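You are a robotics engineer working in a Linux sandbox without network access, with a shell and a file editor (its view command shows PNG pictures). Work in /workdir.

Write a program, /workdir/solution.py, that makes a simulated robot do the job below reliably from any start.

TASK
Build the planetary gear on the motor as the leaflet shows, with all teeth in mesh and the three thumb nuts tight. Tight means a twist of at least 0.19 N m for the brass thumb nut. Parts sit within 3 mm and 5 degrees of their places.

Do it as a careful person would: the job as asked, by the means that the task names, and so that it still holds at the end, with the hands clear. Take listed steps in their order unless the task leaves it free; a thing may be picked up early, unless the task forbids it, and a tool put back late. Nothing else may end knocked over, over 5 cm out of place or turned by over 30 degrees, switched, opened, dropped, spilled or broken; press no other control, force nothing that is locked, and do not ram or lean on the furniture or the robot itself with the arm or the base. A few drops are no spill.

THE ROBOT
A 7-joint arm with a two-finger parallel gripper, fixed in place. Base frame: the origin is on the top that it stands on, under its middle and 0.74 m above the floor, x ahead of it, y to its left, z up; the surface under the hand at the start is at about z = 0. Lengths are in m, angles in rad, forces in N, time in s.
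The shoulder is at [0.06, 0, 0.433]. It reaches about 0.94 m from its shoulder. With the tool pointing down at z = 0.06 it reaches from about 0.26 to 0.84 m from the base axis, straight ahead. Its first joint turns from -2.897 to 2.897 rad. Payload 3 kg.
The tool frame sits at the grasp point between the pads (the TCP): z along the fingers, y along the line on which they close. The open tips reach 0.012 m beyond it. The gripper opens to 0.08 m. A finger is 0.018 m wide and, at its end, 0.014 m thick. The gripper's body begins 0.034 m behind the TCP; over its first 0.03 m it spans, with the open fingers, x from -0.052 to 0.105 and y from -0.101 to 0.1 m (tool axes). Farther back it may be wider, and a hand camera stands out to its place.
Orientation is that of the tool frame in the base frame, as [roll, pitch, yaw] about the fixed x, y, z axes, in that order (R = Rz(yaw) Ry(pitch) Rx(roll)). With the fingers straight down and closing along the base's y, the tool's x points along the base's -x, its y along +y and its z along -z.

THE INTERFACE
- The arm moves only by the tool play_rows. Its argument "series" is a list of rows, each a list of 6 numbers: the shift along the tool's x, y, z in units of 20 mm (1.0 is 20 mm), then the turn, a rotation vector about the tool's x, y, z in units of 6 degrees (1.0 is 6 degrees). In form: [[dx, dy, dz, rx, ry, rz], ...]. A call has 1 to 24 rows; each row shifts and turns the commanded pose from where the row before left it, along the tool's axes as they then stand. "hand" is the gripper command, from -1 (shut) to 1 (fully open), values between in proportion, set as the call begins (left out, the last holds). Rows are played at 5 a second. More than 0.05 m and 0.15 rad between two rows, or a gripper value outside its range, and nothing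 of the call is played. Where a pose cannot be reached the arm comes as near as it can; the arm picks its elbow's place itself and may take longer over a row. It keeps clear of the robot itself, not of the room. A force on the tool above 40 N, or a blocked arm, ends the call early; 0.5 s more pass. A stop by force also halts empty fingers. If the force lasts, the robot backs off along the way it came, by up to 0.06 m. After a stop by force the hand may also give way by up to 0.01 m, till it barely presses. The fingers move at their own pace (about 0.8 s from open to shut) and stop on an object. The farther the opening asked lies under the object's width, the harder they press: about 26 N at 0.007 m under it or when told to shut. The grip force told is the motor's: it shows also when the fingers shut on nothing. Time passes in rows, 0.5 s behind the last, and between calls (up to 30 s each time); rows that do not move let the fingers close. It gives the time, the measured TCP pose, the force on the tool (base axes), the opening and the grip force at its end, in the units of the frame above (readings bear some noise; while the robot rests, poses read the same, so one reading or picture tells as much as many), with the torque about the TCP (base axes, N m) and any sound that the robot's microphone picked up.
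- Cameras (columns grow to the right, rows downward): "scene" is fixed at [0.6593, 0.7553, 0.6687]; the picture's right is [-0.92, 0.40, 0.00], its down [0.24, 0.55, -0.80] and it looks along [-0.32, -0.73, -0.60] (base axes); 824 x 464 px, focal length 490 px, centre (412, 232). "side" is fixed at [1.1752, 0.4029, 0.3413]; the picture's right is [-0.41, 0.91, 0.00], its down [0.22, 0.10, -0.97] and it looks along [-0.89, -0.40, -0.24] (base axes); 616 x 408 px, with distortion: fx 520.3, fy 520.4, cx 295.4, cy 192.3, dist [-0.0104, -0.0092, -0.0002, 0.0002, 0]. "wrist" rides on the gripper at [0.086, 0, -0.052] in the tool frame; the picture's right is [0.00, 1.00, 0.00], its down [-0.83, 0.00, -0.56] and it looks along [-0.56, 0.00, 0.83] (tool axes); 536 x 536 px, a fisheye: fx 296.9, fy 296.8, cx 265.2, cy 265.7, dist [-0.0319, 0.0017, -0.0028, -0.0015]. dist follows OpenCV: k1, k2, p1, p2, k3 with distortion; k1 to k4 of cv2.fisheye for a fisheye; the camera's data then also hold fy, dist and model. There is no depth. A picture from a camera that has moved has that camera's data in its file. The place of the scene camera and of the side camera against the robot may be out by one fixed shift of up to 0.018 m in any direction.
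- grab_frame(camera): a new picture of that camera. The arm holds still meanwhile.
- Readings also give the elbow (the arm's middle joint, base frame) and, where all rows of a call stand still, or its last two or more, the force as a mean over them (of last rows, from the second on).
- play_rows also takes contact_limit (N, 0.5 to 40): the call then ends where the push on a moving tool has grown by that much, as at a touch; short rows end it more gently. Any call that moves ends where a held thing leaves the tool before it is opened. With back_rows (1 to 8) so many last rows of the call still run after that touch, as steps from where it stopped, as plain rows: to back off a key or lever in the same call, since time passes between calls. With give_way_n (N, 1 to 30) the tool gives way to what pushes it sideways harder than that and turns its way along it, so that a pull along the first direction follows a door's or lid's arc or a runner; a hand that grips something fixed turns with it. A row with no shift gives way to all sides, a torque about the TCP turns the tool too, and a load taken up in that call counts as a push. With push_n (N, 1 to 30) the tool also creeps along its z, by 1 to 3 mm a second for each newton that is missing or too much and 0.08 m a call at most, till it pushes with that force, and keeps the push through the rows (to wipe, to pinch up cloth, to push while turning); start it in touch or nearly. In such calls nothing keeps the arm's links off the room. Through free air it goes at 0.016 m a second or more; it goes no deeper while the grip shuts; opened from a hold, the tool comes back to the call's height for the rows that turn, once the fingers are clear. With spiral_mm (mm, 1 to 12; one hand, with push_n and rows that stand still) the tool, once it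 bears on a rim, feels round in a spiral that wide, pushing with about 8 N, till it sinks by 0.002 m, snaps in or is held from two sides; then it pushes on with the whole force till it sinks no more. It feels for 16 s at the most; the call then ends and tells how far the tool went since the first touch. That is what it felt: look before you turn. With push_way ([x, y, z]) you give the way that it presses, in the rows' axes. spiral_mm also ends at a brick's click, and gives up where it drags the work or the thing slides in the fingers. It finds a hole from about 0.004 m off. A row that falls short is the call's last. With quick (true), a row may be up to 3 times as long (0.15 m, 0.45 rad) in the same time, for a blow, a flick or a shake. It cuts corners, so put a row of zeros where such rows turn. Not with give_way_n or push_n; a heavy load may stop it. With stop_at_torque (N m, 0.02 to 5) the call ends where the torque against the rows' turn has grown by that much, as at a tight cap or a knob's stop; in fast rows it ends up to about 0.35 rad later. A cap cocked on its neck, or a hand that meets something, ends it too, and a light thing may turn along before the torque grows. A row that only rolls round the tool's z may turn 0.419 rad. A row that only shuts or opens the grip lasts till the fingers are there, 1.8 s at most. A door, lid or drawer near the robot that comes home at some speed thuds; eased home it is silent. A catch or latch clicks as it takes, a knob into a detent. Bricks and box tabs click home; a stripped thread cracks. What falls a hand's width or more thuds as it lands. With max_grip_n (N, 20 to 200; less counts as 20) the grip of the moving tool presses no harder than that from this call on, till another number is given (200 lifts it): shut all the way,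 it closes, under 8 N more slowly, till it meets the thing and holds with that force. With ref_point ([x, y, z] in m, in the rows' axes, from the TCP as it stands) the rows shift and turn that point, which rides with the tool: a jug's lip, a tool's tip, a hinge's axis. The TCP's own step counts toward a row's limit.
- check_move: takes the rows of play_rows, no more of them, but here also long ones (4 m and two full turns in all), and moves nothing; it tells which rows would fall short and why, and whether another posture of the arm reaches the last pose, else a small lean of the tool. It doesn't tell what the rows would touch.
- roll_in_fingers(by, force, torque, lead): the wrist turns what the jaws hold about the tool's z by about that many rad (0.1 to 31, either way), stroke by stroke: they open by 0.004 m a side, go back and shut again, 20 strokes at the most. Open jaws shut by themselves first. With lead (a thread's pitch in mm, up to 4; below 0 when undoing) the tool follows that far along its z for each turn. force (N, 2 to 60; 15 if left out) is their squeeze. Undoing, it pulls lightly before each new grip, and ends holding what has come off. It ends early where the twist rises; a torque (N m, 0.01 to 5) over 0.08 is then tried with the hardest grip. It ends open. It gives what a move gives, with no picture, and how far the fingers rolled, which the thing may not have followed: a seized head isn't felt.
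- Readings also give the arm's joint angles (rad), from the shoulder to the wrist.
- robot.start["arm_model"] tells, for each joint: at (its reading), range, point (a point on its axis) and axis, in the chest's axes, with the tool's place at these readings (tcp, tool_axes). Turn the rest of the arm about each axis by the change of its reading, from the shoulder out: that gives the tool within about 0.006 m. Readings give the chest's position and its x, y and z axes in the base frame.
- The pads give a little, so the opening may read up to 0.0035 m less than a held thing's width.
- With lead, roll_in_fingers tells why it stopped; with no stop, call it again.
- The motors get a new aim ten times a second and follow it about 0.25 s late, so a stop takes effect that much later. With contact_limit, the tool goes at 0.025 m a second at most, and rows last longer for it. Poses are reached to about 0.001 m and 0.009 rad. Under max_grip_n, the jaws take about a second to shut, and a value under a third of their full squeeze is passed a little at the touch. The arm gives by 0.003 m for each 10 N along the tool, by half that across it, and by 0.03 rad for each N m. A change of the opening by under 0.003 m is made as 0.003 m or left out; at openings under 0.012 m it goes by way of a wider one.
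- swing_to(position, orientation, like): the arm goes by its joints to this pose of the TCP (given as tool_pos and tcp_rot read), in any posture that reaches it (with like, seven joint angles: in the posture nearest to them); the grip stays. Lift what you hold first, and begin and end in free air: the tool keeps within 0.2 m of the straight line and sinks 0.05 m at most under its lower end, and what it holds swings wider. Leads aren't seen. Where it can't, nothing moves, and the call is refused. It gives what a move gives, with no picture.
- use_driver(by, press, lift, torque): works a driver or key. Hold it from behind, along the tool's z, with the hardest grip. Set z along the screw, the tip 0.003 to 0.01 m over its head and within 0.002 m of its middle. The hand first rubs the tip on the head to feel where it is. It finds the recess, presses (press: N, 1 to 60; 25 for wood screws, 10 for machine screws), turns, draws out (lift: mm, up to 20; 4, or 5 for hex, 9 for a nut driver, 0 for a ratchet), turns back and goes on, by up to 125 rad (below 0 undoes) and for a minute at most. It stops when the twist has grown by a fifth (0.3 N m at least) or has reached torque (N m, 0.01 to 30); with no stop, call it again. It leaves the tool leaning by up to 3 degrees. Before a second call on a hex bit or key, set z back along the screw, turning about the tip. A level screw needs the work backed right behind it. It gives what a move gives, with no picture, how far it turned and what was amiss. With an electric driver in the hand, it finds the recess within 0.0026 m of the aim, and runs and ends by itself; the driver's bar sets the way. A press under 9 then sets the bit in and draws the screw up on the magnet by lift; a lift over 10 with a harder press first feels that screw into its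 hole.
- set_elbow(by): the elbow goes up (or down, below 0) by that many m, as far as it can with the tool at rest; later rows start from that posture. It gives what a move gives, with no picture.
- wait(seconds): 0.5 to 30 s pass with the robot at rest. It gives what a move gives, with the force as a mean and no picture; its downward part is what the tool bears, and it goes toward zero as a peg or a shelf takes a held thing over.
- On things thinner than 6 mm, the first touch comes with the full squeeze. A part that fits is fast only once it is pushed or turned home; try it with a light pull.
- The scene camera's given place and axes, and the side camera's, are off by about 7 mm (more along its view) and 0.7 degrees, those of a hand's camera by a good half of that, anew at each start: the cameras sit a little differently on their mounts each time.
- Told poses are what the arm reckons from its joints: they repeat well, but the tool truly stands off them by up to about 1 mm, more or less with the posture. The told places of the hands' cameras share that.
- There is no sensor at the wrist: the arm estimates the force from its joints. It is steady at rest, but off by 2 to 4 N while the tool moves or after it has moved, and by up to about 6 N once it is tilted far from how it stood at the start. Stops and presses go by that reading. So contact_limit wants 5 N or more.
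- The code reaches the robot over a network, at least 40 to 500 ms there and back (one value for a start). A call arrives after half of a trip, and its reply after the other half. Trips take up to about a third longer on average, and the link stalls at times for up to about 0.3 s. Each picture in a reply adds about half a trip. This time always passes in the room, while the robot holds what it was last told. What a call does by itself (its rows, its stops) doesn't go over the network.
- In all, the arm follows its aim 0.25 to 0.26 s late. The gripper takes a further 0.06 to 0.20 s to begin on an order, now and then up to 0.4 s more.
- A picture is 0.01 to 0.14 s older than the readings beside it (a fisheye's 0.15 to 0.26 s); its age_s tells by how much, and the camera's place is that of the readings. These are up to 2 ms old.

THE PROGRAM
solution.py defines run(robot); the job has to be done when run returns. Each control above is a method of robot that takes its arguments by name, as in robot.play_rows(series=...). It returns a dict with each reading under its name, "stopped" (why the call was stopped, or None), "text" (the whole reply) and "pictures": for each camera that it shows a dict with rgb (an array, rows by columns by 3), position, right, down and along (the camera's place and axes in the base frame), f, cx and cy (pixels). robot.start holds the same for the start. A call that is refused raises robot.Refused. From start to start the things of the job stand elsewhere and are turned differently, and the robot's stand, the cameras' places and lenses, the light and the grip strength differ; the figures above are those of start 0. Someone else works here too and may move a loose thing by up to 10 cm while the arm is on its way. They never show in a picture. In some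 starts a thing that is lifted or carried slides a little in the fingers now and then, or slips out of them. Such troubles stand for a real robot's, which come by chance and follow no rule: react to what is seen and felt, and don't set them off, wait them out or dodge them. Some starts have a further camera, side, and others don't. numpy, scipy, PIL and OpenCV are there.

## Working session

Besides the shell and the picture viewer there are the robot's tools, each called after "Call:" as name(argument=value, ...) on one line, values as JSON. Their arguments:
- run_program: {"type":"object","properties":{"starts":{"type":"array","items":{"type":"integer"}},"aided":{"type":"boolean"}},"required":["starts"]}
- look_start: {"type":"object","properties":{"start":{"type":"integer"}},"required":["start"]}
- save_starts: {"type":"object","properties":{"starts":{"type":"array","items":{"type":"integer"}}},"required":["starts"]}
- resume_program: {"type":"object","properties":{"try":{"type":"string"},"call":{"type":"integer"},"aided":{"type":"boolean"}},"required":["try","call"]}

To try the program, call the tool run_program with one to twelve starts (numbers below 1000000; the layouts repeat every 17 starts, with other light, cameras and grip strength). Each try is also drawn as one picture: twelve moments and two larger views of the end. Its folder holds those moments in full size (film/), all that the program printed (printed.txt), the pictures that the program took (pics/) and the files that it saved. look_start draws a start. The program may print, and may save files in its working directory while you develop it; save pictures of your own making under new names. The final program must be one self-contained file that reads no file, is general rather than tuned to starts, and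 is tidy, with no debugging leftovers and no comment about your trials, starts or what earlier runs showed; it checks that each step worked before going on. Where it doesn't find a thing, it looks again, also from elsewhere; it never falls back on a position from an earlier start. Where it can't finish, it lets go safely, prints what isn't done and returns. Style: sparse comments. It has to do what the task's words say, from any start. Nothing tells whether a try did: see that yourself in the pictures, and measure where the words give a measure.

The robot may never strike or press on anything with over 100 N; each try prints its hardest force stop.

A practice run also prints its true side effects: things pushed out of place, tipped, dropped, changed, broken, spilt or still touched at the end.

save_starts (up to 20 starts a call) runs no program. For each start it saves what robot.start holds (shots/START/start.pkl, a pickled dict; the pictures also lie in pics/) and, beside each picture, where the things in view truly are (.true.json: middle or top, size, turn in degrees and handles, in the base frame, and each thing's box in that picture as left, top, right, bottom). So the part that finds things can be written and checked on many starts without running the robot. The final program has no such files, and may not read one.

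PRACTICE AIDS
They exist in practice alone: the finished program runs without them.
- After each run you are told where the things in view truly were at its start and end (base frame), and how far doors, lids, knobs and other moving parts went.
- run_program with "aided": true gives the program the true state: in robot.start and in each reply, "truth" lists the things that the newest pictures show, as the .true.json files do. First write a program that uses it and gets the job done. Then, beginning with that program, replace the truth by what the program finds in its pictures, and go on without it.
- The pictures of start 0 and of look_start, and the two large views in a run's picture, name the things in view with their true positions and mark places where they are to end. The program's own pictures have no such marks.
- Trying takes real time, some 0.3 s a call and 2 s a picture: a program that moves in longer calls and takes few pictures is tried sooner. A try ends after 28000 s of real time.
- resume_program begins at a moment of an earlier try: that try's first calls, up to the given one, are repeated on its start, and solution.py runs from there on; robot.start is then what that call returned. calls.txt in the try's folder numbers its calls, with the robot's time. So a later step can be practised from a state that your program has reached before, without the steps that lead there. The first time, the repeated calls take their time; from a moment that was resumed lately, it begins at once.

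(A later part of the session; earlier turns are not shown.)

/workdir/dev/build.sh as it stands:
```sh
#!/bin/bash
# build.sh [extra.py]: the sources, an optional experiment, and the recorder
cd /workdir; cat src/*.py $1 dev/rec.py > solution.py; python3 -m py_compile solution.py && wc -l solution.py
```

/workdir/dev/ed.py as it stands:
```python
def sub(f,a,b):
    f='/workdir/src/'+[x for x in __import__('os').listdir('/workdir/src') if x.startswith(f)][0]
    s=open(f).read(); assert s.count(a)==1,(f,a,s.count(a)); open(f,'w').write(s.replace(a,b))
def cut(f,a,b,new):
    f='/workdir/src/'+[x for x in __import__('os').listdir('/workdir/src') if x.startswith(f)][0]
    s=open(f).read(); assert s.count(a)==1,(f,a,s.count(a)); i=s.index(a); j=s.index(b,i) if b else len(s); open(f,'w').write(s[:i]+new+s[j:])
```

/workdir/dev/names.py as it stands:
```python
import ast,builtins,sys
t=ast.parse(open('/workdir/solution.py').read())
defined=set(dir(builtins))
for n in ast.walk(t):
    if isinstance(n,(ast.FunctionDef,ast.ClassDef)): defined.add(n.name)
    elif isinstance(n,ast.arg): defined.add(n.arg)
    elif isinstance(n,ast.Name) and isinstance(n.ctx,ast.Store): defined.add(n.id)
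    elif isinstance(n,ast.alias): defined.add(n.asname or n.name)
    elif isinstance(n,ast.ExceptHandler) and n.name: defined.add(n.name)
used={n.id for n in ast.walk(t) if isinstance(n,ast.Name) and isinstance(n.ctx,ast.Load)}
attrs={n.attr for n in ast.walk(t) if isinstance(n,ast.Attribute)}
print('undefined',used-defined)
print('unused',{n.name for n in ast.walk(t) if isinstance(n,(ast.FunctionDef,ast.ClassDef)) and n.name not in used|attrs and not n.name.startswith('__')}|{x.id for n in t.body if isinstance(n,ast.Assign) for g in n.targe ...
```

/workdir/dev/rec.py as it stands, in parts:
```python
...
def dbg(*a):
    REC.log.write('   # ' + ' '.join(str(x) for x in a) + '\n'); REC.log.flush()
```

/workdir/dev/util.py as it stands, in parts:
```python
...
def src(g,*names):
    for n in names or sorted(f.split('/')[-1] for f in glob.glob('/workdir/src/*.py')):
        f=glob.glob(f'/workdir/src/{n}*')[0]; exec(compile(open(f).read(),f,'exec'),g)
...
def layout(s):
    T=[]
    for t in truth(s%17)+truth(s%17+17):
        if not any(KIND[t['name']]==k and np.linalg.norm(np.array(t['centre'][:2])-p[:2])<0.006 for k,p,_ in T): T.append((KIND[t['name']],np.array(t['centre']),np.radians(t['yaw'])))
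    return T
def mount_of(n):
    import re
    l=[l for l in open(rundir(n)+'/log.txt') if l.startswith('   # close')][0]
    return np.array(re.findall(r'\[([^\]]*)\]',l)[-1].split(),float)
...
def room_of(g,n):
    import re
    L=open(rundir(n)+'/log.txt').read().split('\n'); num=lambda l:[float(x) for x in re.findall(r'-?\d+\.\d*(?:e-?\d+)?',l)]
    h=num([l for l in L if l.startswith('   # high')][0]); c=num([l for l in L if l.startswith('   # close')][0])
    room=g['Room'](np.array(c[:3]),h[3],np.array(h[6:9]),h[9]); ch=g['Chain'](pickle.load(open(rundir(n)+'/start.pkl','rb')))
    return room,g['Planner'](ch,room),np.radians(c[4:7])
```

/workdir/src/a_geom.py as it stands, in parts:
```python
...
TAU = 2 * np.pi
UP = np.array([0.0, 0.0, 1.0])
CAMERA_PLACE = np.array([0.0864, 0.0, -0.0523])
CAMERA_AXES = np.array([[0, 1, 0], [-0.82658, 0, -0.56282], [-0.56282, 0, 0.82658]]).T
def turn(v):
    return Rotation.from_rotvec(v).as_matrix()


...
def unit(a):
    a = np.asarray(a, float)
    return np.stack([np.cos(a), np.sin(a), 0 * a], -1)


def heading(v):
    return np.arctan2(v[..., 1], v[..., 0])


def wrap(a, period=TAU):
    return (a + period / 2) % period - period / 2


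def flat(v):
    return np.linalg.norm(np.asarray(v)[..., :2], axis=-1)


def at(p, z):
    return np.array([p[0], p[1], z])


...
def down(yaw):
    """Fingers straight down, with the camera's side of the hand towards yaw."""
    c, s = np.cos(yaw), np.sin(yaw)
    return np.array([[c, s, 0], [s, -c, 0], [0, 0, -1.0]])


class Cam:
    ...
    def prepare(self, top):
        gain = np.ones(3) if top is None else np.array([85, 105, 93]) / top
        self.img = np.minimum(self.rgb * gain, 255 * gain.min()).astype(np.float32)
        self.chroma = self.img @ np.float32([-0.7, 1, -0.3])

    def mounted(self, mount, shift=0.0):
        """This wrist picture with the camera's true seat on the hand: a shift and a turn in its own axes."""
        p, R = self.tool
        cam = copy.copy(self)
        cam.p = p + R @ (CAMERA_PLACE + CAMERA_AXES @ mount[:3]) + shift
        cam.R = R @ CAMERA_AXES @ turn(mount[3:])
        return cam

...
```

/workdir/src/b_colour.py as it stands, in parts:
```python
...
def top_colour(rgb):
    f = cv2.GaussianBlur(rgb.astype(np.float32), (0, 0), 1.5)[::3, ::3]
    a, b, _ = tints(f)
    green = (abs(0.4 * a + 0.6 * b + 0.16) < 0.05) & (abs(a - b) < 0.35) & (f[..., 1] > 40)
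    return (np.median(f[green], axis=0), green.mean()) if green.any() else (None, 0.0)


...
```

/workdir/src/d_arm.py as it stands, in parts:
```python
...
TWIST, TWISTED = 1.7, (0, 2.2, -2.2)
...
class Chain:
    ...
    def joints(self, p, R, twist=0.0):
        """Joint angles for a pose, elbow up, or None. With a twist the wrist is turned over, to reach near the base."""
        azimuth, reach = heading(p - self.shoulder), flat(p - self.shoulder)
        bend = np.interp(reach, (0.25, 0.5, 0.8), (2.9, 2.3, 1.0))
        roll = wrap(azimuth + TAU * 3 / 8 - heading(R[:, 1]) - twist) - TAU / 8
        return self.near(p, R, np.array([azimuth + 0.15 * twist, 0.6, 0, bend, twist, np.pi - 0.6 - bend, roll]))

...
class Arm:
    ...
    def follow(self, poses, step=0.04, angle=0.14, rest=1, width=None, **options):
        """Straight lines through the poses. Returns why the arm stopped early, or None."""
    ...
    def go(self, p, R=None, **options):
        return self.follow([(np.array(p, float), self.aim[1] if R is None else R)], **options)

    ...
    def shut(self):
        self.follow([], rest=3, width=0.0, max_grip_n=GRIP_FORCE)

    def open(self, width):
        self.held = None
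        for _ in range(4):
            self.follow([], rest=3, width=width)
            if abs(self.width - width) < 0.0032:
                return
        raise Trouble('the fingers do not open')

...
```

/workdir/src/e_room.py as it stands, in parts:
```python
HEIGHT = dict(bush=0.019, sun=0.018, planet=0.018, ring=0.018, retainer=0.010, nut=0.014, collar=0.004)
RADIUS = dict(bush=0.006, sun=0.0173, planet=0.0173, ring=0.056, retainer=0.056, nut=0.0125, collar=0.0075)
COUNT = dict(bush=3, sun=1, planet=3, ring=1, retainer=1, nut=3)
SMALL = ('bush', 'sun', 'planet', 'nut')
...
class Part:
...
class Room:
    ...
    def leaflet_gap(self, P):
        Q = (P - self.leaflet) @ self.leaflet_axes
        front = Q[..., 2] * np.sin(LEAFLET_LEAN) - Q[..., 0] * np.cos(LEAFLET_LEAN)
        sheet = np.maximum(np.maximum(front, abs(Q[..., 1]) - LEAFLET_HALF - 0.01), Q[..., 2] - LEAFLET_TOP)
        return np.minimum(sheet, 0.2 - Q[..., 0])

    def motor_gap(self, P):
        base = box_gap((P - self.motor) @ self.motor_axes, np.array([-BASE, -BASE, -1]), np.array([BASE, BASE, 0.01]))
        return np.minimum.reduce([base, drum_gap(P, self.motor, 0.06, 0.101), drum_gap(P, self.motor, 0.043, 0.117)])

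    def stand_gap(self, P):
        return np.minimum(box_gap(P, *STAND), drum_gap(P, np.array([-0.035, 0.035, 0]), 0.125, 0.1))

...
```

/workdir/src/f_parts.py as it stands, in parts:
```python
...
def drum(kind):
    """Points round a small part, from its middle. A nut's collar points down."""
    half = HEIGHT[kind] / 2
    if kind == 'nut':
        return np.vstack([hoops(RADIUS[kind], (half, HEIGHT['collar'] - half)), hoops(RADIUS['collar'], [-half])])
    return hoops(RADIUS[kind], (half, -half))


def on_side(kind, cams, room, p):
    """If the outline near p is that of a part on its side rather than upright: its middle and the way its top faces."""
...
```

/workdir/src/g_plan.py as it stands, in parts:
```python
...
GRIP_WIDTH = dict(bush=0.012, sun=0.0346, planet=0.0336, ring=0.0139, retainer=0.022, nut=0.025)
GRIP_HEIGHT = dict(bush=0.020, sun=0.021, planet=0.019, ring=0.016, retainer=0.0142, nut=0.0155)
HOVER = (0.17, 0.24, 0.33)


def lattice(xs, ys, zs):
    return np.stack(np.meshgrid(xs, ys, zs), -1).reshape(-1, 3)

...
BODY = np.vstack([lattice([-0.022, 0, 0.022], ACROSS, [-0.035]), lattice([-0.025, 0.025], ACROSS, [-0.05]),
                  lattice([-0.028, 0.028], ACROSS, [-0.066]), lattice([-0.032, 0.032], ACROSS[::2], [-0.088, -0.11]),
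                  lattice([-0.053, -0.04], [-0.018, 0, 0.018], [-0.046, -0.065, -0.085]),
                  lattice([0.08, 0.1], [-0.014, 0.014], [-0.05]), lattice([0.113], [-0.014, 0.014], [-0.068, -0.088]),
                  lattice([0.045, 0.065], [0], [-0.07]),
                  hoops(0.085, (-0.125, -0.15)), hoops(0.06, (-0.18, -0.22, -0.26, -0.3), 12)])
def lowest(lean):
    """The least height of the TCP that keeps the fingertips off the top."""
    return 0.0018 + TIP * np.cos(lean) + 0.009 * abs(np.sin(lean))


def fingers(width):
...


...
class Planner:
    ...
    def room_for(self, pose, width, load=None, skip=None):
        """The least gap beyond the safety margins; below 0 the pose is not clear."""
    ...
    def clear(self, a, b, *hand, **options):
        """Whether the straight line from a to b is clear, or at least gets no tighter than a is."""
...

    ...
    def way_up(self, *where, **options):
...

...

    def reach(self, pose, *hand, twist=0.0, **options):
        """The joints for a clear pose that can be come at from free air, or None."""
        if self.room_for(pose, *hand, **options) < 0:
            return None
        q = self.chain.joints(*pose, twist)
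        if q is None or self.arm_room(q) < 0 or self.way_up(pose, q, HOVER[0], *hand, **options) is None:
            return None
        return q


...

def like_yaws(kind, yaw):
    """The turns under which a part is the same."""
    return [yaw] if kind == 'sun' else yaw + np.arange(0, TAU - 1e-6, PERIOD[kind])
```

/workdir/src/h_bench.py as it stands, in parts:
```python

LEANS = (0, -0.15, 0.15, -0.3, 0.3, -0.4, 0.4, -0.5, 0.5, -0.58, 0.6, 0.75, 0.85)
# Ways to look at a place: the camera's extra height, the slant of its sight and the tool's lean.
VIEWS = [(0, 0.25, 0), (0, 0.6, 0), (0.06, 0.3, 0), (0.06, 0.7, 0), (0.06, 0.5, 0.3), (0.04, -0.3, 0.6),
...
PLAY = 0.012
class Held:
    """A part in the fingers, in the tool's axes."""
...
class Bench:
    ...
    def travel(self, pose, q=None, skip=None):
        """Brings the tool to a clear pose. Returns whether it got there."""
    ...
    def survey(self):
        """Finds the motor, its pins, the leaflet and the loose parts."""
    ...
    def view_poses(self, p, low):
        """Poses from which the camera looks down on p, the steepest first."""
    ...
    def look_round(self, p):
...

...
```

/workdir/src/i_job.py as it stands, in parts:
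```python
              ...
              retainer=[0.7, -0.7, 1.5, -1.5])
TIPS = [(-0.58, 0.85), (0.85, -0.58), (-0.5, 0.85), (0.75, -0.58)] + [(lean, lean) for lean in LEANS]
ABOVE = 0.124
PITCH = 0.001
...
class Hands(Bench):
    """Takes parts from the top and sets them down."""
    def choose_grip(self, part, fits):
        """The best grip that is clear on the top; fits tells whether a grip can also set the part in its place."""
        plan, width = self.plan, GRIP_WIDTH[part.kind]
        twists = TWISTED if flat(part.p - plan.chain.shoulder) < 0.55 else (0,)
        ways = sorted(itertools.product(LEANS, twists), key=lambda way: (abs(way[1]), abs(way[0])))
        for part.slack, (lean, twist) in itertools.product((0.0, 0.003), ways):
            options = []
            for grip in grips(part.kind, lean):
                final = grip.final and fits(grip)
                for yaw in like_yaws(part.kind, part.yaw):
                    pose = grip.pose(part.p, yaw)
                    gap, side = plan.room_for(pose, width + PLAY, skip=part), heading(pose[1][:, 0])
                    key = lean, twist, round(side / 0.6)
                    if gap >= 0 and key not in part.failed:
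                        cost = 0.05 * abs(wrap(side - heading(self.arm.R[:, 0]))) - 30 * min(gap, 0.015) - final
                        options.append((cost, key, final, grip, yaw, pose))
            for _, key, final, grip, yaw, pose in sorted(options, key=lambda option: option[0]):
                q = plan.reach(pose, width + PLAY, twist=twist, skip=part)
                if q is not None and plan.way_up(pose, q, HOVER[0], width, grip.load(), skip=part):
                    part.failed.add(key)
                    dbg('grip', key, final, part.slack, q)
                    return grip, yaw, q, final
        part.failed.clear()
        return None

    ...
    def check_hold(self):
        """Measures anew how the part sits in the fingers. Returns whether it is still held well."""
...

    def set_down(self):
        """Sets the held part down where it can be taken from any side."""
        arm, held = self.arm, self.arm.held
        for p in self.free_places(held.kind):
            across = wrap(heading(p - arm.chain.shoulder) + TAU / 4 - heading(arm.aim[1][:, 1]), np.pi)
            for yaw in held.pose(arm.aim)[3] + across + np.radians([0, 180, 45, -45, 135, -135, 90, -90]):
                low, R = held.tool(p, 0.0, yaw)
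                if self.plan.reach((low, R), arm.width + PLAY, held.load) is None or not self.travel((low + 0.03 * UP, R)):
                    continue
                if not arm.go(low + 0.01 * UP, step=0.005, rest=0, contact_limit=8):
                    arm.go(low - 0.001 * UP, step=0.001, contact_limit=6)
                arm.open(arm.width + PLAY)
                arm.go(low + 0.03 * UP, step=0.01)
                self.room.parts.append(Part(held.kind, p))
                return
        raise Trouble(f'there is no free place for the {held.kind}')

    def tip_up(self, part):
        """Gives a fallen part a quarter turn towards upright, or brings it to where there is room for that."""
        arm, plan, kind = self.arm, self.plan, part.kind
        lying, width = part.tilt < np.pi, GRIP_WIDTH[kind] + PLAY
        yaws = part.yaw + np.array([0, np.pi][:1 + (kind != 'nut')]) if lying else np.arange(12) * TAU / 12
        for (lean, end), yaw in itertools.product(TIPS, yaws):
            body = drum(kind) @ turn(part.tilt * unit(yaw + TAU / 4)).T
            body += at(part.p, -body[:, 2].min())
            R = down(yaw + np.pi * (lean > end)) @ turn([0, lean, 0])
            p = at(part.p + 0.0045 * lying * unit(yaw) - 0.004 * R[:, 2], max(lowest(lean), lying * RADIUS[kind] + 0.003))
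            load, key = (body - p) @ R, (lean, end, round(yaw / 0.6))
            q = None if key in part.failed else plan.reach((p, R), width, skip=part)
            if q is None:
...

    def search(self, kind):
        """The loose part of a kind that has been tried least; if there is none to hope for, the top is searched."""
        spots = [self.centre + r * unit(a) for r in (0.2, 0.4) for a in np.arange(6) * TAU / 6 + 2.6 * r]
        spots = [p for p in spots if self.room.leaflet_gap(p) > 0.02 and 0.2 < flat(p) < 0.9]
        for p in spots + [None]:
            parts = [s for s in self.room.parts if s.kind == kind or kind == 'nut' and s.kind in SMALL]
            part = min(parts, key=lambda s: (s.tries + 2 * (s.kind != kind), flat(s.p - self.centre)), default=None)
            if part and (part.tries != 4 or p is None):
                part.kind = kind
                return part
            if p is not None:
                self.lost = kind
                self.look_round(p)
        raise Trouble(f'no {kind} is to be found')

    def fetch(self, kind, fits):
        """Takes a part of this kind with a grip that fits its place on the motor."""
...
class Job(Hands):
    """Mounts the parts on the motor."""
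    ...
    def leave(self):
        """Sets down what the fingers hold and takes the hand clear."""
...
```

View /tmp/m.png

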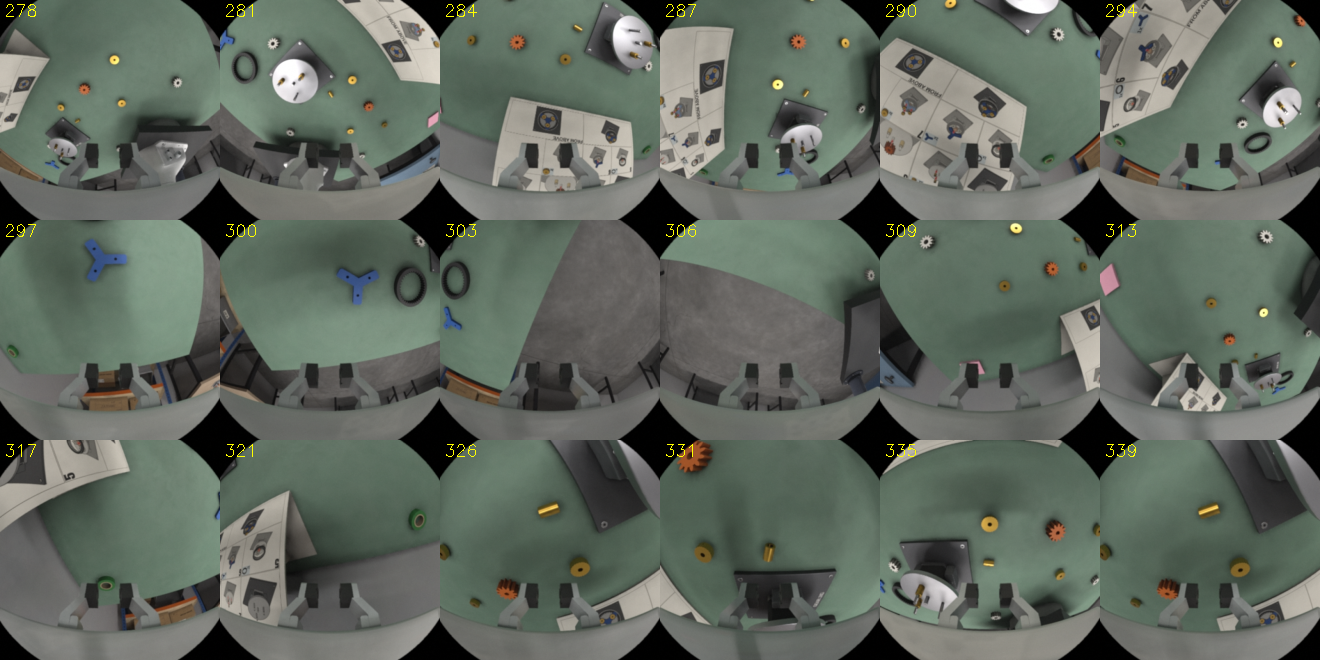

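```bash
cd /workdir/dev; cat > t9.py <<'EOF'
from util import *
g=globals(); dbg=lambda *a: print(*a); src(g)
room,plan,pins=room_of(g,'30_1003'); mount=mount_of('30_1003')
room.parts=[Part(k,p,y) for k,p,y in layout(1003) if k not in('leaflet','bush')]
def load(i):
    d=json.load(open(f'/workdir/runs/029_start1003/pics/{i}_wrist.json')); d['rgb']=cv2.imread(f'/workdir/runs/029_start1003/pics/{i}_wrist.png')[:,:,::-1].copy()
    cam=Cam(d); cam.prepare(top_colour(cam.rgb)[0]); R=cam.R@CAMERA_AXES.T; cam.tool=(cam.p-R@CAMERA_PLACE,R); cam.width=0.02; return cam.mounted(mount)
cams=[load(i) for i in (326,331,335)]
r=on_side('bush',cams,room,np.array([0.347,-0.079,0])); print(r)
part=Part('bush',r[0],r[1]); part.tilt=TAU/4; room.parts.append(part); width=0.024
for lean in sorted(set(LEANS)):
  for yaw in part.yaw+np.array([0,np.pi]):
    R=down(yaw)@turn([0,lean,0]); p=at(part.p-0.004*R[:,2],max(lowest(lean),0.009))
    P=p+np.vstack([BODY,fingers(width)])@R.T
    print(lean,round(np.degrees(wrap(yaw))),'gap %.4f motor %.4f'%(plan.room_for((p,R),width,skip=part),room.motor_gap(P).min()),[plan.chain.joints(p,R,t) is not None for t in TWISTED],[plan.reach((p,R),width,skip=part,twist=t) is not None for t in TWISTED])
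EOF
python3 t9.py
```

```text
side bush 3 0.41 0.1 [ 0.5476 -0.3947 68.8596]
(array([ 0.3475, -0.0794,  0.    ]), np.float64(6.885963699497088))
-0.58 35 gap -0.0319 motor -0.0279 [False, False, False] [False, False, False]
-0.58 -145 gap 0.0000 motor 0.0188 [False, True, True] [False, True, True]
-0.5 35 gap -0.0303 motor -0.0263 [False, False, False] [False, False, False]
-0.5 -145 gap 0.0088 motor 0.0189 [False, True, True] [False, True, True]
-0.4 35 gap -0.0300 motor -0.0260 [False, True, True] [False, False, False]
-0.4 -145 gap 0.0153 motor 0.0193 [False, True, True] [False, True, True]
-0.3 35 gap -0.0301 motor -0.0261 [False, True, True] [False, False, False]
-0.3 -145 gap 0.0094 motor 0.0134 [False, True, True] [False, True, True]
-0.15 35 gap -0.0309 motor -0.0269 [False, True, True] [False, False, False]
-0.15 -145 gap 0.0011 motor 0.0051 [False, True, True] [False, False, True]
0 35 gap -0.0310 motor -0.0270 [False, True, True] [False, False, False]
0 -145 gap -0.0060 motor -0.0020 [True, True, True] [False, False, False]
0.15 35 gap -0.0253 motor -0.0213 [False, True, True] [False, False, False]
0.15 -145 gap -0.0142 motor -0.0102 [True, True, True] [False, False, False]
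0.3 35 gap -0.0115 motor -0.0075 [False, True, True] [False, False, False]
0.3 -145 gap -0.0232 motor -0.0192 [False, True, True] [False, False, False]
0.4 35 gap -0.0036 motor 0.0004 [False, True, True] [False, False, False]
0.4 -145 gap -0.0290 motor -0.0250 [False, True, False] [False, False, False]
0.5 35 gap 0.0036 motor 0.0076 [False, True, True] [False, True, True]
0.5 -145 gap -0.0318 motor -0.0278 [False, False, False] [False, False, False]
0.6 35 gap 0.0098 motor 0.0138 [False, True, True] [False, True, True]
0.6 -145 gap -0.0337 motor -0.0297 [False, False, False] [False, False, False]
0.75 35 gap 0.0105 motor 0.0190 [False, True, True] [False, True, True]
0.75 -145 gap -0.0455 motor -0.0415 [False, False, False] [False, False, False]
0.85 35 gap 0.0032 motor 0.0194 [False, True, True] [False, True, True]
0.85 -145 gap -0.0497 motor -0.0457 [False, False, False] [False, False, False]
```

```bash
cd /workdir/dev; cat > t10.py <<'EOF'
from util import *
import collections,time
g=globals(); dbg=lambda *a: None; src(g)
rng=np.random.default_rng(int(sys.argv[1])); runs={}
for d in glob.glob('/workdir/runs/02[47]_*'): runs[int(d.split('start')[1])%17]=d[-20:].split('/')[-1].replace('_start','_')
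C=collections.Counter(); t0=time.time()
def ok(plan,part,leans,yaws,twists,width):
    for twist,lean,yaw in itertools.product(twists,leans,yaws):
        R=down(yaw)@turn([0,lean,0]); p=at(part.p-0.004*R[:,2],max(lowest(lean),RADIUS[part.kind]+0.003))
        if plan.reach((p,R),width,twist=twist,skip=part) is not None: return True
for l,r in sorted(runs.items()):
    room,plan,pins=room_of(g,r)
    for k in range(14):
        while True:
            p=room.motor+rng.uniform(0.08,0.3)*unit(rng.uniform(0,TAU))
            if room.motor_gap(p+0.009*UP)>0.012 and room.leaflet_gap(p+0.009*UP)>0.012 and room.stand_gap(p+0.009*UP)>0.012 and (p-room.leaflet)@room.leaflet_axes[:,0]<0: break
        kind=('bush','nut')[k%2]; part=Part(kind,p,rng.uniform(0,TAU)); room.parts=[part]; w=GRIP_WIDTH[kind]+PLAY; two=part.yaw+np.array([0,np.pi])
        res=('now' if ok(plan,part,LEANS,two[:1+(kind!='nut')],[0],w) else 'both' if ok(plan,part,LEANS,two,[0],w) else 'ends' if ok(plan,part,LEANS,two+TAU/4,[0],HEIGHT[kind]+PLAY)
             else 'twist' if ok(plan,part,LEANS,two,TWISTED[1:],w) else 'twist ends' if ok(plan,part,LEANS,two+TAU/4,TWISTED[1:],HEIGHT[kind]+PLAY) else None)
        if not res:
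            part.slack=0.003
            res='slack' if ok(plan,part,LEANS,two,TWISTED,w) or ok(plan,part,LEANS,two+TAU/4,TWISTED,HEIGHT[kind]+PLAY) else 'none'
        C[res]+=1
        if res=='none': print(l,kind,'motor %.3f leaf %.3f stand %.3f reach %.2f'%(flat(p-room.motor),room.leaflet_gap(p),room.stand_gap(p),flat(p-plan.chain.shoulder)))
print(C,time.time()-t0)
EOF
(OMP_NUM_THREADS=1 python3 t10.py 1 > /tmp/a1 &  OMP_NUM_THREADS=1 python3 t10.py 2 > /tmp/a2; wait); tail -n 22 /tmp/a1; tail -n1 /tmp/a2
```

```text
5 nut motor 0.255 leaf 0.257 stand 0.060 reach 0.19
5 bush motor 0.174 leaf 0.250 stand 0.073 reach 0.27
5 nut motor 0.094 leaf 0.215 stand 0.305 reach 0.52
6 bush motor 0.141 leaf 0.075 stand 0.115 reach 0.28
6 nut motor 0.093 leaf 0.143 stand 0.182 reach 0.32
6 bush motor 0.095 leaf 0.181 stand 0.336 reach 0.50
7 nut motor 0.134 leaf 0.052 stand 0.174 reach 0.37
7 nut motor 0.091 leaf 0.218 stand 0.315 reach 0.45
7 bush motor 0.123 leaf 0.051 stand 0.190 reach 0.39
8 bush motor 0.294 leaf 0.284 stand 0.641 reach 0.85
9 nut motor 0.247 leaf 0.010 stand 0.176 reach 0.32
9 bush motor 0.276 leaf 0.097 stand 0.063 reach 0.15
10 bush motor 0.272 leaf 0.014 stand 0.519 reach 0.71
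10 bush motor 0.098 leaf 0.116 stand 0.278 reach 0.47
11 nut motor 0.101 leaf 0.306 stand 0.391 reach 0.49
12 nut motor 0.088 leaf 0.250 stand 0.317 reach 0.54
13 bush motor 0.185 leaf 0.030 stand 0.449 reach 0.65
13 nut motor 0.267 leaf 0.284 stand 0.061 reach 0.22
14 nut motor 0.098 leaf 0.120 stand 0.277 reach 0.36
16 bush motor 0.094 leaf 0.265 stand 0.314 reach 0.43
16 nut motor 0.097 leaf 0.227 stand 0.354 reach 0.49
Counter({'now': 140, 'ends': 37, 'none': 24, 'twist': 10, 'slack': 10, 'twist ends': 9, 'both': 8}) 87.66978549957275
Counter({'now': 140, 'ends': 32, 'none': 26, 'both': 18, 'twist': 10, 'twist ends': 7, 'slack': 5}) 77.50387835502625
```

```bash
cd /workdir/dev; cat > /tmp/e.py <<'EOF'
from ed import *
sub('i_job',"TIPS = [(-0.58, 0.85), (0.85, -0.58), (-0.5, 0.85), (0.75, -0.58)] + [(lean, lean) for lean in LEANS]\n","")
sub('h_bench',"LEANS = (0, -0.15, 0.15, -0.3, 0.3, -0.4, 0.4, -0.5, 0.5, -0.58, 0.6, 0.75, 0.85)\n","")
sub('g_plan',"HOVER = (0.17, 0.24, 0.33)\n","""HOVER = (0.17, 0.24, 0.33)
LEANS = (0, -0.15, 0.15, -0.3, 0.3, -0.4, 0.4, -0.5, 0.5, -0.58, 0.6, 0.75, 0.85)
TIPS = ((-0.58, 0.85), (0.85, -0.58), (-0.5, 0.85), (0.75, -0.58))
SLACKS = (0.0, 0.003)
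""")
sub('g_plan',"    def reach(self, pose,","""    def twists(self, p):
        return TWISTED if flat(p - self.chain.shoulder) < 0.55 else (0,)

    def reach(self, pose,""")
sub('g_plan',"def like_yaws(kind, yaw):",'''def fallen_grips(part):
    """Ways to grip a fallen part: the lean at the grip and at the release, the yaw, the TCP's place, and whether
    the fingers are on its ends. Those that turn it towards upright come first."""
    lying = part.tilt < np.pi
    middle = at(part.p, lying * RADIUS[part.kind] + 0.003)
    sides = part.yaw + np.array([0, np.pi]) if lying else np.arange(12) * TAU / 12
    for (lean, end), top in itertools.product(TIPS, sides[:1] if lying and part.kind == 'nut' else sides):
        yield lean, end, top + np.pi * (lean > end), middle + 0.0045 * lying * unit(top), False
    for ends, lean, yaw in itertools.product(range(1 + lying), LEANS, sides):
        yield lean, lean, yaw + ends * TAU / 4, middle, ends


def like_yaws(kind, yaw):''')
sub('i_job',"""        twists = TWISTED if flat(part.p - plan.chain.shoulder) < 0.55 else (0,)
        ways = sorted(itertools.product(LEANS, twists), key=lambda way: (abs(way[1]), abs(way[0])))
        for part.slack, (lean, twist) in itertools.product((0.0, 0.003), ways):
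""","""        ways = sorted(itertools.product(LEANS, plan.twists(part.p)), key=lambda way: (abs(way[1]), abs(way[0])))
        for part.slack, (lean, twist) in itertools.product(SLACKS, ways):
""")
sub('i_job','''    def set_down(self):
        """Sets the held part down where it can be taken from any side."""
''','''    def set_down(self, closing=TAU / 4):
        """Sets the held part down where it can be taken from any side, best with the fingers closing at this angle to the arm."""
''')
sub('i_job',"across = wrap(heading(p - arm.chain.shoulder) + TAU / 4 - heading","across = wrap(heading(p - arm.chain.shoulder) + closing - heading")
cut('i_job',"        lying, width = part.tilt < np.pi, GRIP_WIDTH[kind] + PLAY\n","    def search(self",'''        body = drum(kind) @ turn(part.tilt * unit((part.yaw or 0.0) + TAU / 4)).T
        body += at(part.p, -body[:, 2].min())
        for part.slack, twist, (lean, end, yaw, p, ends) in itertools.product(SLACKS, plan.twists(part.p), fallen_grips(part)):
            R, width = down(yaw) @ turn([0, lean, 0]), (HEIGHT if ends else GRIP_WIDTH)[kind]
            p, key = at(p - 0.004 * R[:, 2], max(lowest(lean), p[2])), (lean, end, twist, round(wrap(yaw) / 0.6))
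            q = None if key in part.failed else plan.reach((p, R), width + PLAY, twist=twist, skip=part)
            if q is None:
                continue
            part.failed.add(key)
            dbg('tip', kind, lean, end, twist, ends, part.slack, part.p, part.tilt, yaw)
            arm.open(width + PLAY)
            way = plan.way_up((p, R), q, HOVER[0], width + PLAY, skip=part)[0]
            if not self.travel(way[1], q, part):
                return
            if not arm.follow(way[:1], step=0.004, contact_limit=8):
                arm.shut()
                if abs(arm.width - width + 0.001) < 0.003:
                    B = down(0) @ turn([0, end, 0])
                    z = max(lowest(end) + 0.0005, -((body - p) @ R @ B[2]).min())
                    arm.held = Held(kind, np.r_[0, 0, HEIGHT[kind], 0, 0, 0], (z * UP - 0.006 * at(B[:, 2], 0), B), arm.width)
                    self.room.parts.remove(part)
                else:
                    arm.open(width + PLAY)
            arm.go(way[1][0], step=0.01)
            if arm.held:
                self.set_down(0.0 if ends else TAU / 4)
            return
        part.failed.clear()

''')
EOF
PYTHONPATH=. python3 /tmp/e.py; ./build.sh; python3 names.py; cat e5.py
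cat > t11.py <<'EOF'
from util import *
import collections,time
g=globals(); dbg=lambda *a: None; src(g)
rng=np.random.default_rng(int(sys.argv[1])); runs={}
for d in glob.glob('/workdir/runs/02[47]_*'): runs[int(d.split('start')[1])%17]=d[-20:].split('/')[-1].replace('_start','_')
C=collections.Counter(); t0=time.time()
class A: R=down(np.pi)
for l,r in sorted(runs.items()):
    room,plan,pins=room_of(g,r); h=Hands.__new__(Hands); h.plan=plan; h.room=room; h.arm=A(); h.arm.chain=plan.chain
    for k in range(12):
        kind=list(COUNT)[k%6]; m=RADIUS[kind]+0.003
        while True:
            p=room.motor+rng.uniform(0.08,0.3)*unit(rng.uniform(0,TAU))
            if room.motor_gap(p+0.009*UP)>m and room.leaflet_gap(p+0.009*UP)>m and room.stand_gap(p+0.009*UP)>m and (p-room.leaflet)@room.leaflet_axes[:,0]<0: break
        part=Part(kind,p,rng.uniform(0,TAU)); room.parts=[part]
        ok=h.choose_grip(part,lambda grip:True) is not None
        view=any(plan.reach(pose,0.03) is not None for pose in h.view_poses(p,0.115 if kind in SMALL else 0.17))
        C[kind,ok,view]+=1
        if not (ok and view): print(l,kind,ok,view,'motor %.3f leaf %.3f stand %.3f reach %.2f'%(flat(p-room.motor),room.leaflet_gap(p),room.stand_gap(p),flat(p-plan.chain.shoulder)))
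print(sorted(C.items()),time.time()-t0)
EOF
(OMP_NUM_THREADS=1 python3 t11.py 1 > /tmp/a1 &  OMP_NUM_THREADS=1 python3 t11.py 2 > /tmp/a2; wait); tail -n 16 /tmp/a1; tail -n1 /tmp/a2
```

```text
1693 solution.py
undefined set()
unused set()


def run(robot):
    job = Job(robot); job.survey(); arm = job.arm
    for kind, n in (('bush', 1), ('nut', 1), ('nut', 2), ('planet', 1)):
        try:
            dbg('=====', kind, n); job.lost = None
            part = max((s for s in job.room.parts if s.kind == kind), key=lambda s: -abs(flat(s.p) - 0.5))
            job.inspect(part); part.tilt = np.pi
            job.tip_up(part); p = job.room.parts.pop().p
            job.lost = kind; job.look_round(p)
            if n == 2:
                part = min(job.room.parts, key=lambda s: flat(s.p - p)); job.inspect(part); part.yaw += np.pi
                job.tip_up(part); p = job.room.parts.pop().p; job.look_round(p)
            for s in job.room.parts: s.tries = 0 if flat(s.p - p) < 0.04 else 9
            job.search = lambda kind: min(job.room.parts, key=lambda s: (s.tries > 8, flat(s.p - arm.p)))
            job.fetch(kind, lambda grip: True)
            dbg('FETCHED', job.check_hold())
            job.set_down()
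        except (Slipped, Trouble) as e:
            dbg('slipped', repr(e)); arm.go(at(arm.p, arm.p[2] + 0.03)); job.look_round(at(arm.p, 0))
    job.leave()
[(('bush', True, True), 34), (('nut', True, True), 34), (('planet', True, True), 34), (('retainer', True, True), 34), (('ring', True, True), 34), (('sun', True, True), 34)] 225.23785662651062
[(('bush', True, True), 34), (('nut', False, True), 1), (('nut', True, True), 33), (('planet', True, True), 34), (('retainer', True, True), 34), (('ring', True, True), 34), (('sun', False, True), 1), (('sun', True, True), 33)] 172.9506814479828
```

```bash
cd /workdir; cat > dev/e8.py <<'EOF'


def run(robot):
    job = Job(robot); job.survey(); arm, room = job.arm, job.room
    rng = np.random.default_rng(int(abs(arm.mount).sum() * 1e7))
    for n, kind in enumerate(('bush', 'nut', 'planet', 'bush', 'nut', 'sun')):
        try:
            dbg('=====', kind, n); job.lost = None
            for s in room.parts: s.tries = 0
            job.fetch(kind, lambda grip: True)
            for _ in range(300):
                p = job.centre + rng.uniform(0.115, 0.2) * unit(rng.uniform(0, TAU))
                pose = at(p, rng.uniform(0.05, 0.13)), down(rng.uniform(0, TAU)) @ turn([0, rng.choice([-0.58, 0.85]), 0])
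                if (room.motor_gap(p) > 0.025 and room.leaflet_gap(p) > 0.04 and room.stand_gap(p) > 0.04 and all(flat(p - s.p) > RADIUS[s.kind] + 0.02 for s in room.parts)
                        and job.plan.reach(pose, arm.width + PLAY, arm.held.load) is not None and job.travel(pose)):
                    break
            arm.open(arm.width + PLAY)
            dbg('slipped', p[:2])
            for s in room.parts: s.tries = 4
            job.lost = kind; job.look_round(p)
            job.fetch(kind, lambda grip: True)
            dbg('FETCHED', job.check_hold(), sum(s.tries < 4 and s.kind == kind for s in room.parts))
            job.set_down()
        except (Slipped, Trouble) as e:
            dbg('slipped', repr(e)); arm.go(at(arm.p, arm.p[2] + 0.03)); job.look_round(at(arm.p, 0))
    job.leave()
EOF
dev/build.sh dev/e8.py
```

```text
1719 solution.py
```

Call:
run_program(starts=[255,258,259,262,264,267,269,270], aided=true)

```text
start 255: the program ran to its end; ended at 2348 s after 1070 calls; force stops 0; side effects: none; picture: runs/031_start255/film.png
truly, at the start (base frame, m): sun gear middle [0.316, -0.211, 0.009], turned 52.0 degrees; ring gear middle [0.435, 0.219, 0.009], turned 69.0 degrees; retainer middle [0.554, 0.32, 0.005], turned 36.0 degrees; brass bush middle [0.462, -0.101, 0.01], turned 77.0 degrees; planet gear middle [0.504, 0.095, 0.009], turned -175.0 degrees; brass bush middle [0.346, -0.138, 0.01], turned 117.0 degrees; planet gear middle [0.023, -0.267, 0.009], turned 117.0 degrees; brass bush middle [0.235, -0.106, 0.01], turned -149.0 degrees; planet gear middle [0.17, 0.067, 0.009], turned -121.0 degrees; brass thumb nut middle [0.403, -0.137, 0.007], turned -133.0 degrees; brass thumb nut middle [0.197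, -0.169, 0.007], turned -7.0 degrees; brass thumb nut middle [0.234, -0.307, 0.007], turned -136.0 degrees; leaflet middle [0.637, -0.213, 0.133], turned -131.0 degrees
truly, at the end (base frame, m):

start 258: the program ran to its end; ended at 1072 s after 517 calls; force stops 0; side effects: none; picture: runs/031_start258/film.png
truly, at the start (base frame, m): sun gear middle [0.256, 0.565, 0.009], turned 99.0 degrees; ring gear middle [0.095, 0.267, 0.009], turned 41.0 degrees; retainer middle [0.217, 0.097, 0.005], turned -168.0 degrees; brass bush middle [0.378, 0.701, 0.01], turned -178.0 degrees; planet gear middle [0.259, 0.781, 0.009], turned -148.0 degrees; brass bush middle [0.468, 0.559, 0.01], turned -22.0 degrees; planet gear middle [0.432, 0.72, 0.009], turned -160.0 degrees; brass bush middle [0.318, 0.365, 0.01], turned -115.0 degrees; planet gear middle [0.551, 0.637, 0.009], turned 88.0 degrees; brass thumb nut middle [0.352, 0.653, 0.007], turned 56.0 degrees; brass thumb nut middle [0.553, 0.416, 0.007], turned 160.0 degrees; brass thumb nut middle [0.46, 0.493, 0.007], turned -36.0 degrees; leaflet middle [-0.083, 0.561, 0.133], turned 49.0 degrees
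truly, at the end (base frame, m): sun gear middle [0.45, 0.267, 0.009], turned 124.0 degrees; ring gear middle [0.095, 0.267, 0.009], turned 41.0 degrees; retainer middle [0.217, 0.097, 0.005], turned -168.0 degrees; brass bush middle [0.378, 0.701, 0.01], turned -178.0 degrees; planet gear middle [0.259, 0.781, 0.009], turned -148.0 degrees; brass bush middle [0.468, 0.559, 0.01], turned -22.0 degrees; planet gear middle [0.39, 0.186, 0.009], turned -45.0 degrees; brass bush middle [0.45, 0.367, 0.01], turned -158.0 degrees; planet gear middle [0.551, 0.637, 0.009], turned 88.0 degrees; brass thumb nut middle [0.352, 0.653, 0.007], turned 56.0 degrees; brass thumb nut middle [0.553, 0.416, 0.007], turned 160.0 degrees; brass thumb nut middle [0.349, 0.266, 0.007], turned -152.0 degrees

start 259: the program ran to its end; ended at 1891 s after 1030 calls; force stops 0; side effects: none; picture: runs/031_start259/film.png
truly, at the start (base frame, m): sun gear middle [0.787, 0.2, 0.009], turned 129.0 degrees; ring gear middle [0.491, 0.021, 0.009], turned -52.0 degrees; retainer middle [0.228, -0.044, 0.005], turned 11.0 degrees; brass bush middle [0.726, 0.378, 0.01], turned 35.0 degrees; planet gear middle [0.528, 0.27, 0.009], turned -40.0 degrees; brass bush middle [0.405, 0.322, 0.01], turned -130.0 degrees; planet gear middle [0.706, 0.495, 0.009], turned -18.0 degrees; brass bush middle [0.487, 0.313, 0.01], turned -156.0 degrees; planet gear middle [0.572, 0.346, 0.009], turned -93.0 degrees; brass thumb nut middle [0.34, 0.096, 0.007], turned -41.0 degrees; brass thumb nut middle [0.558, 0.101, 0.007], turned 41.0 degrees; brass thumb nut middle [0.319, 0.259, 0.007], turned -101.0 degrees
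truly, at the end (base frame, m): sun gear middle [0.482, -0.185, 0.009], turned 126.0 degrees; ring gear middle [0.491, 0.021, 0.009], turned -52.0 degrees; retainer middle [0.228, -0.044, 0.005], turned 11.0 degrees; brass bush middle [0.726, 0.378, 0.01], turned 35.0 degrees; planet gear middle [0.542, -0.105, 0.009], turned -87.0 degrees; brass bush middle [0.602, 0.135, 0.01], turned -76.0 degrees; planet gear middle [0.706, 0.495, 0.009], turned -18.0 degrees; brass bush middle [0.602, -0.046, 0.01], turned -22.0 degrees; planet gear middle [0.601, 0.034, 0.009], turned 19.0 degrees; brass thumb nut middle [0.384, -0.164, 0.013], turned -117.0 degrees; brass thumb nut middle [0.558, 0.101, 0.007], turned 41.0 degrees; brass thumb nut middle [0.443, -0.101, 0.012], turned 75.0 degrees

start 262: the program ran to its end; ended at 2919 s after 1484 calls; force stops 0; side effects: none; picture: runs/031_start262/film.png
truly, at the start (base frame, m): sun gear middle [0.577, 0.257, 0.009], turned 167.0 degrees; ring gear middle [0.503, 0.164, 0.009], turned -42.0 degrees; retainer middle [0.278, 0.019, 0.005], turned 84.0 degrees; brass bush middle [0.492, 0.389, 0.01], turned 72.0 degrees; planet gear middle [0.26, 0.276, 0.009], turned -37.0 degrees; brass bush middle [0.57, 0.37, 0.01], turned 176.0 degrees; planet gear middle [0.447, 0.455, 0.009], turned -88.0 degrees; brass bush middle [0.612, 0.579, 0.01], turned 48.0 degrees; planet gear middle [0.715, 0.431, 0.009], turned 66.0 degrees; brass thumb nut middle [0.535, 0.439, 0.007], turned -48.0 degrees; brass thumb nut middle [0.639, 0.413, 0.007], turned -5.0 degrees; brass thumb nut middle [0.705, 0.506, 0.007], turned 100.0 degrees; leaflet middle [0.169, 0.433, 0.133], turned 45.0 degrees
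truly, at the end (base frame, m): sun gear middle [0.467, -0.08, 0.009], turned -101.0 degrees; ring gear middle [0.503, 0.164, 0.009], turned -42.0 degrees; retainer middle [0.278, 0.019, 0.005], turned 84.0 degrees; brass bush middle [0.406, 0.081, 0.006], turned 103.0 degrees; planet gear middle [0.31, 0.408, 0.009], turned 36.0 degrees; brass bush middle [0.606, 0.12, 0.01], turned -132.0 degrees; planet gear middle [0.467, 0.02, 0.009], turned -12.0 degrees; brass bush middle [0.612, 0.579, 0.01], turned 48.0 degrees; planet gear middle [0.715, 0.431, 0.009], turned 66.0 degrees; brass thumb nut middle [0.587, 0.035, 0.013], turned 94.0 degrees; brass thumb nut middle [0.692, 0.349, 0.007], turned -7.0 degrees; brass thumb nut middle [0.705, 0.506, 0.007], turned 100.0 degrees

start 264: the program ran to its end; ended at 1253 s after 719 calls; force stops 0; side effects: none; picture: runs/031_start264/film.png
truly, at the start (base frame, m): sun gear middle [0.689, 0.002, 0.009], turned 167.0 degrees; ring gear middle [0.307, 0.119, 0.009], turned 62.0 degrees; retainer middle [0.146, -0.24, 0.005], turned -152.0 degrees; brass bush middle [0.816, 0.011, 0.01], turned 141.0 degrees; planet gear middle [0.508, -0.18, 0.009], turned -49.0 degrees; brass bush middle [0.789, -0.106, 0.01], turned 172.0 degrees; planet gear middle [0.582, 0.087, 0.009], turned 50.0 degrees; brass bush middle [0.777, -0.047, 0.01], turned -97.0 degrees; planet gear middle [0.635, -0.093, 0.009], turned 129.0 degrees; brass thumb nut middle [0.758, 0.145, 0.007], turned -111.0 degrees; brass thumb nut middle [0.572, -0.012, 0.007], turned -70.0 degrees; brass thumb nut middle [0.486, 0.126, 0.007], turned 147.0 degrees
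truly, at the end (base frame, m): sun gear middle [0.42, -0.285, 0.009], turned 112.0 degrees; ring gear middle [0.307, 0.119, 0.009], turned 62.0 degrees; retainer middle [0.146, -0.24, 0.005], turned -152.0 degrees; brass bush middle [0.816, 0.011, 0.01], turned 141.0 degrees; planet gear middle [0.6, -0.006, 0.009], turned -16.0 degrees; brass bush middle [0.561, -0.165, 0.01], turned -38.0 degrees; planet gear middle [0.582, 0.087, 0.009], turned 50.0 degrees; brass bush middle [0.785, 0.008, 0.01], turned -90.0 degrees; planet gear middle [0.635, -0.093, 0.009], turned 129.0 degrees; brass thumb nut middle [0.758, 0.145, 0.007], turned -111.0 degrees; brass thumb nut middle [0.34, -0.245, 0.007], turned 143.0 degrees; brass thumb nut middle [0.502, -0.223, 0.013], turned 63.0 degrees

start 267: the program ran to its end; ended at 1824 s after 1018 calls; force stops 0; side effects: none; picture: runs/031_start267/film.png
truly, at the start (base frame, m): sun gear middle [0.157, 0.572, 0.009], turned -158.0 degrees; ring gear middle [0.389, 0.44, 0.009], turned -69.0 degrees; retainer middle [0.307, 0.214, 0.005], turned 162.0 degrees; brass bush middle [0.217, 0.594, 0.01], turned 38.0 degrees; planet gear middle [0.34, 0.747, 0.009], turned 169.0 degrees; brass bush middle [0.054, 0.483, 0.01], turned 142.0 degrees; planet gear middle [0.027, 0.576, 0.009], turned -12.0 degrees; brass bush middle [0.083, 0.598, 0.01], turned 148.0 degrees; planet gear middle [0.083, 0.775, 0.009], turned 43.0 degrees; brass thumb nut middle [0.366, 0.566, 0.007], turned 76.0 degrees; brass thumb nut middle [0.189, 0.705, 0.007], turned 109.0 degrees; brass thumb nut middle [0.175, 0.758, 0.007], turned 11.0 degrees; leaflet middle [-0.14, 0.442, 0.133], turned 87.0 degrees
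truly, at the end (base frame, m): sun gear middle [0.455, 0.07, 0.009], turned 40.0 degrees; ring gear middle [0.389, 0.44, 0.009], turned -69.0 degrees; retainer middle [0.307, 0.214, 0.005], turned 162.0 degrees; brass bush middle [0.335, 0.33, 0.006], turned -40.0 degrees; planet gear middle [0.34, 0.747, 0.009], turned 169.0 degrees; brass bush middle [0.396, 0.31, 0.01], turned -99.0 degrees; planet gear middle [0.455, 0.23, 0.009], turned 105.0 degrees; brass bush middle [0.083, 0.598, 0.01], turned 148.0 degrees; planet gear middle [0.083, 0.775, 0.009], turned 43.0 degrees; brass thumb nut middle [0.475, 0.331, 0.007], turned -137.0 degrees; brass thumb nut middle [0.416, 0.148, 0.012], turned -67.0 degrees; brass thumb nut middle [0.175, 0.758, 0.007], turned 11.0 degrees

start 269: the program ran to its end; ended at 1450 s after 814 calls; force stops 0; side effects: none; picture: runs/031_start269/film.png
truly, at the start (base frame, m): sun gear middle [0.593, 0.005, 0.009], turned -73.0 degrees; ring gear middle [0.18, -0.314, 0.009], turned -56.0 degrees; retainer middle [0.284, -0.154, 0.005], turned 84.0 degrees; brass bush middle [0.549, -0.262, 0.01], turned -122.0 degrees; planet gear middle [0.595, -0.1, 0.009], turned 142.0 degrees; brass bush middle [0.668, -0.196, 0.01], turned -80.0 degrees; planet gear middle [0.354, -0.294, 0.009], turned -41.0 degrees; brass bush middle [0.706, -0.007, 0.01], turned 18.0 degrees; planet gear middle [0.688, -0.06, 0.009], turned 126.0 degrees; brass thumb nut middle [0.62, -0.243, 0.007], turned -174.0 degrees; brass thumb nut middle [0.429, -0.004, 0.007], turned 12.0 degrees; brass thumb nut middle [0.872, -0.149, 0.007], turned -147.0 degrees; leaflet middle [0.472, 0.151, 0.133], turned -2.0 degrees
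truly, at the end (base frame, m): sun gear middle [0.23, -0.456, 0.009], turned -99.0 degrees; ring gear middle [0.18, -0.314, 0.009], turned -56.0 degrees; retainer middle [0.284, -0.154, 0.005], turned 84.0 degrees; brass bush middle [0.47, -0.355, 0.01], turned -122.0 degrees; planet gear middle [0.595, -0.1, 0.009], turned 142.0 degrees; brass bush middle [0.668, -0.196, 0.01], turned -80.0 degrees; planet gear middle [0.31, -0.355, 0.009], turned 80.0 degrees; brass bush middle [0.706, -0.007, 0.01], turned 18.0 degrees; planet gear middle [0.688, -0.06, 0.009], turned 126.0 degrees; brass thumb nut middle [0.332, -0.455, 0.013], turned -149.0 degrees; brass thumb nut middle [0.39, -0.396, 0.007], turned 140.0 degrees; brass thumb nut middle [0.872, -0.149, 0.007], turned -147.0 degrees

start 270: the program ran to its end; ended at 2275 s after 1076 calls; force stops 0; side effects: none; picture: runs/031_start270/film.png
truly, at the start (base frame, m): sun gear middle [0.525, 0.558, 0.009], turned 91.0 degrees; ring gear middle [0.331, 0.341, 0.009], turned 28.0 degrees; retainer middle [0.268, 0.005, 0.005], turned -1.0 degrees; brass bush middle [0.534, 0.091, 0.01], turned -84.0 degrees; planet gear middle [0.555, 0.351, 0.009], turned -40.0 degrees; brass bush middle [0.759, 0.404, 0.01], turned 3.0 degrees; planet gear middle [0.675, 0.29, 0.009], turned 125.0 degrees; brass bush middle [0.562, 0.197, 0.01], turned 15.0 degrees; planet gear middle [0.443, 0.395, 0.009], turned -116.0 degrees; brass thumb nut middle [0.518, 0.173, 0.007], turned 66.0 degrees; brass thumb nut middle [0.574, 0.52, 0.007], turned -48.0 degrees; brass thumb nut middle [0.49, 0.447, 0.007], turned -22.0 degrees; leaflet middle [0.205, 0.491, 0.133], turned 41.0 degrees
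truly, at the end (base frame, m): sun gear middle [0.526, -0.11, 0.009], turned -163.0 degrees; ring gear middle [0.331, 0.341, 0.009], turned 28.0 degrees; retainer middle [0.268, 0.005, 0.005], turned -1.0 degrees; brass bush middle [0.526, 0.09, 0.01], turned 10.0 degrees; planet gear middle [0.586, 0.15, 0.009], turned -29.0 degrees; brass bush middle [0.759, 0.404, 0.01], turned 3.0 degrees; planet gear middle [0.675, 0.29, 0.009], turned 125.0 degrees; brass bush middle [0.427, 0.01, 0.01], turned -99.0 degrees; planet gear middle [0.587, -0.03, 0.009], turned -168.0 degrees; brass thumb nut middle [0.506, 0.01, 0.013], turned 91.0 degrees; brass thumb nut middle [0.574, 0.52, 0.007], turned -48.0 degrees; brass thumb nut middle [0.448, -0.067, 0.013], turned 80.0 degrees
```

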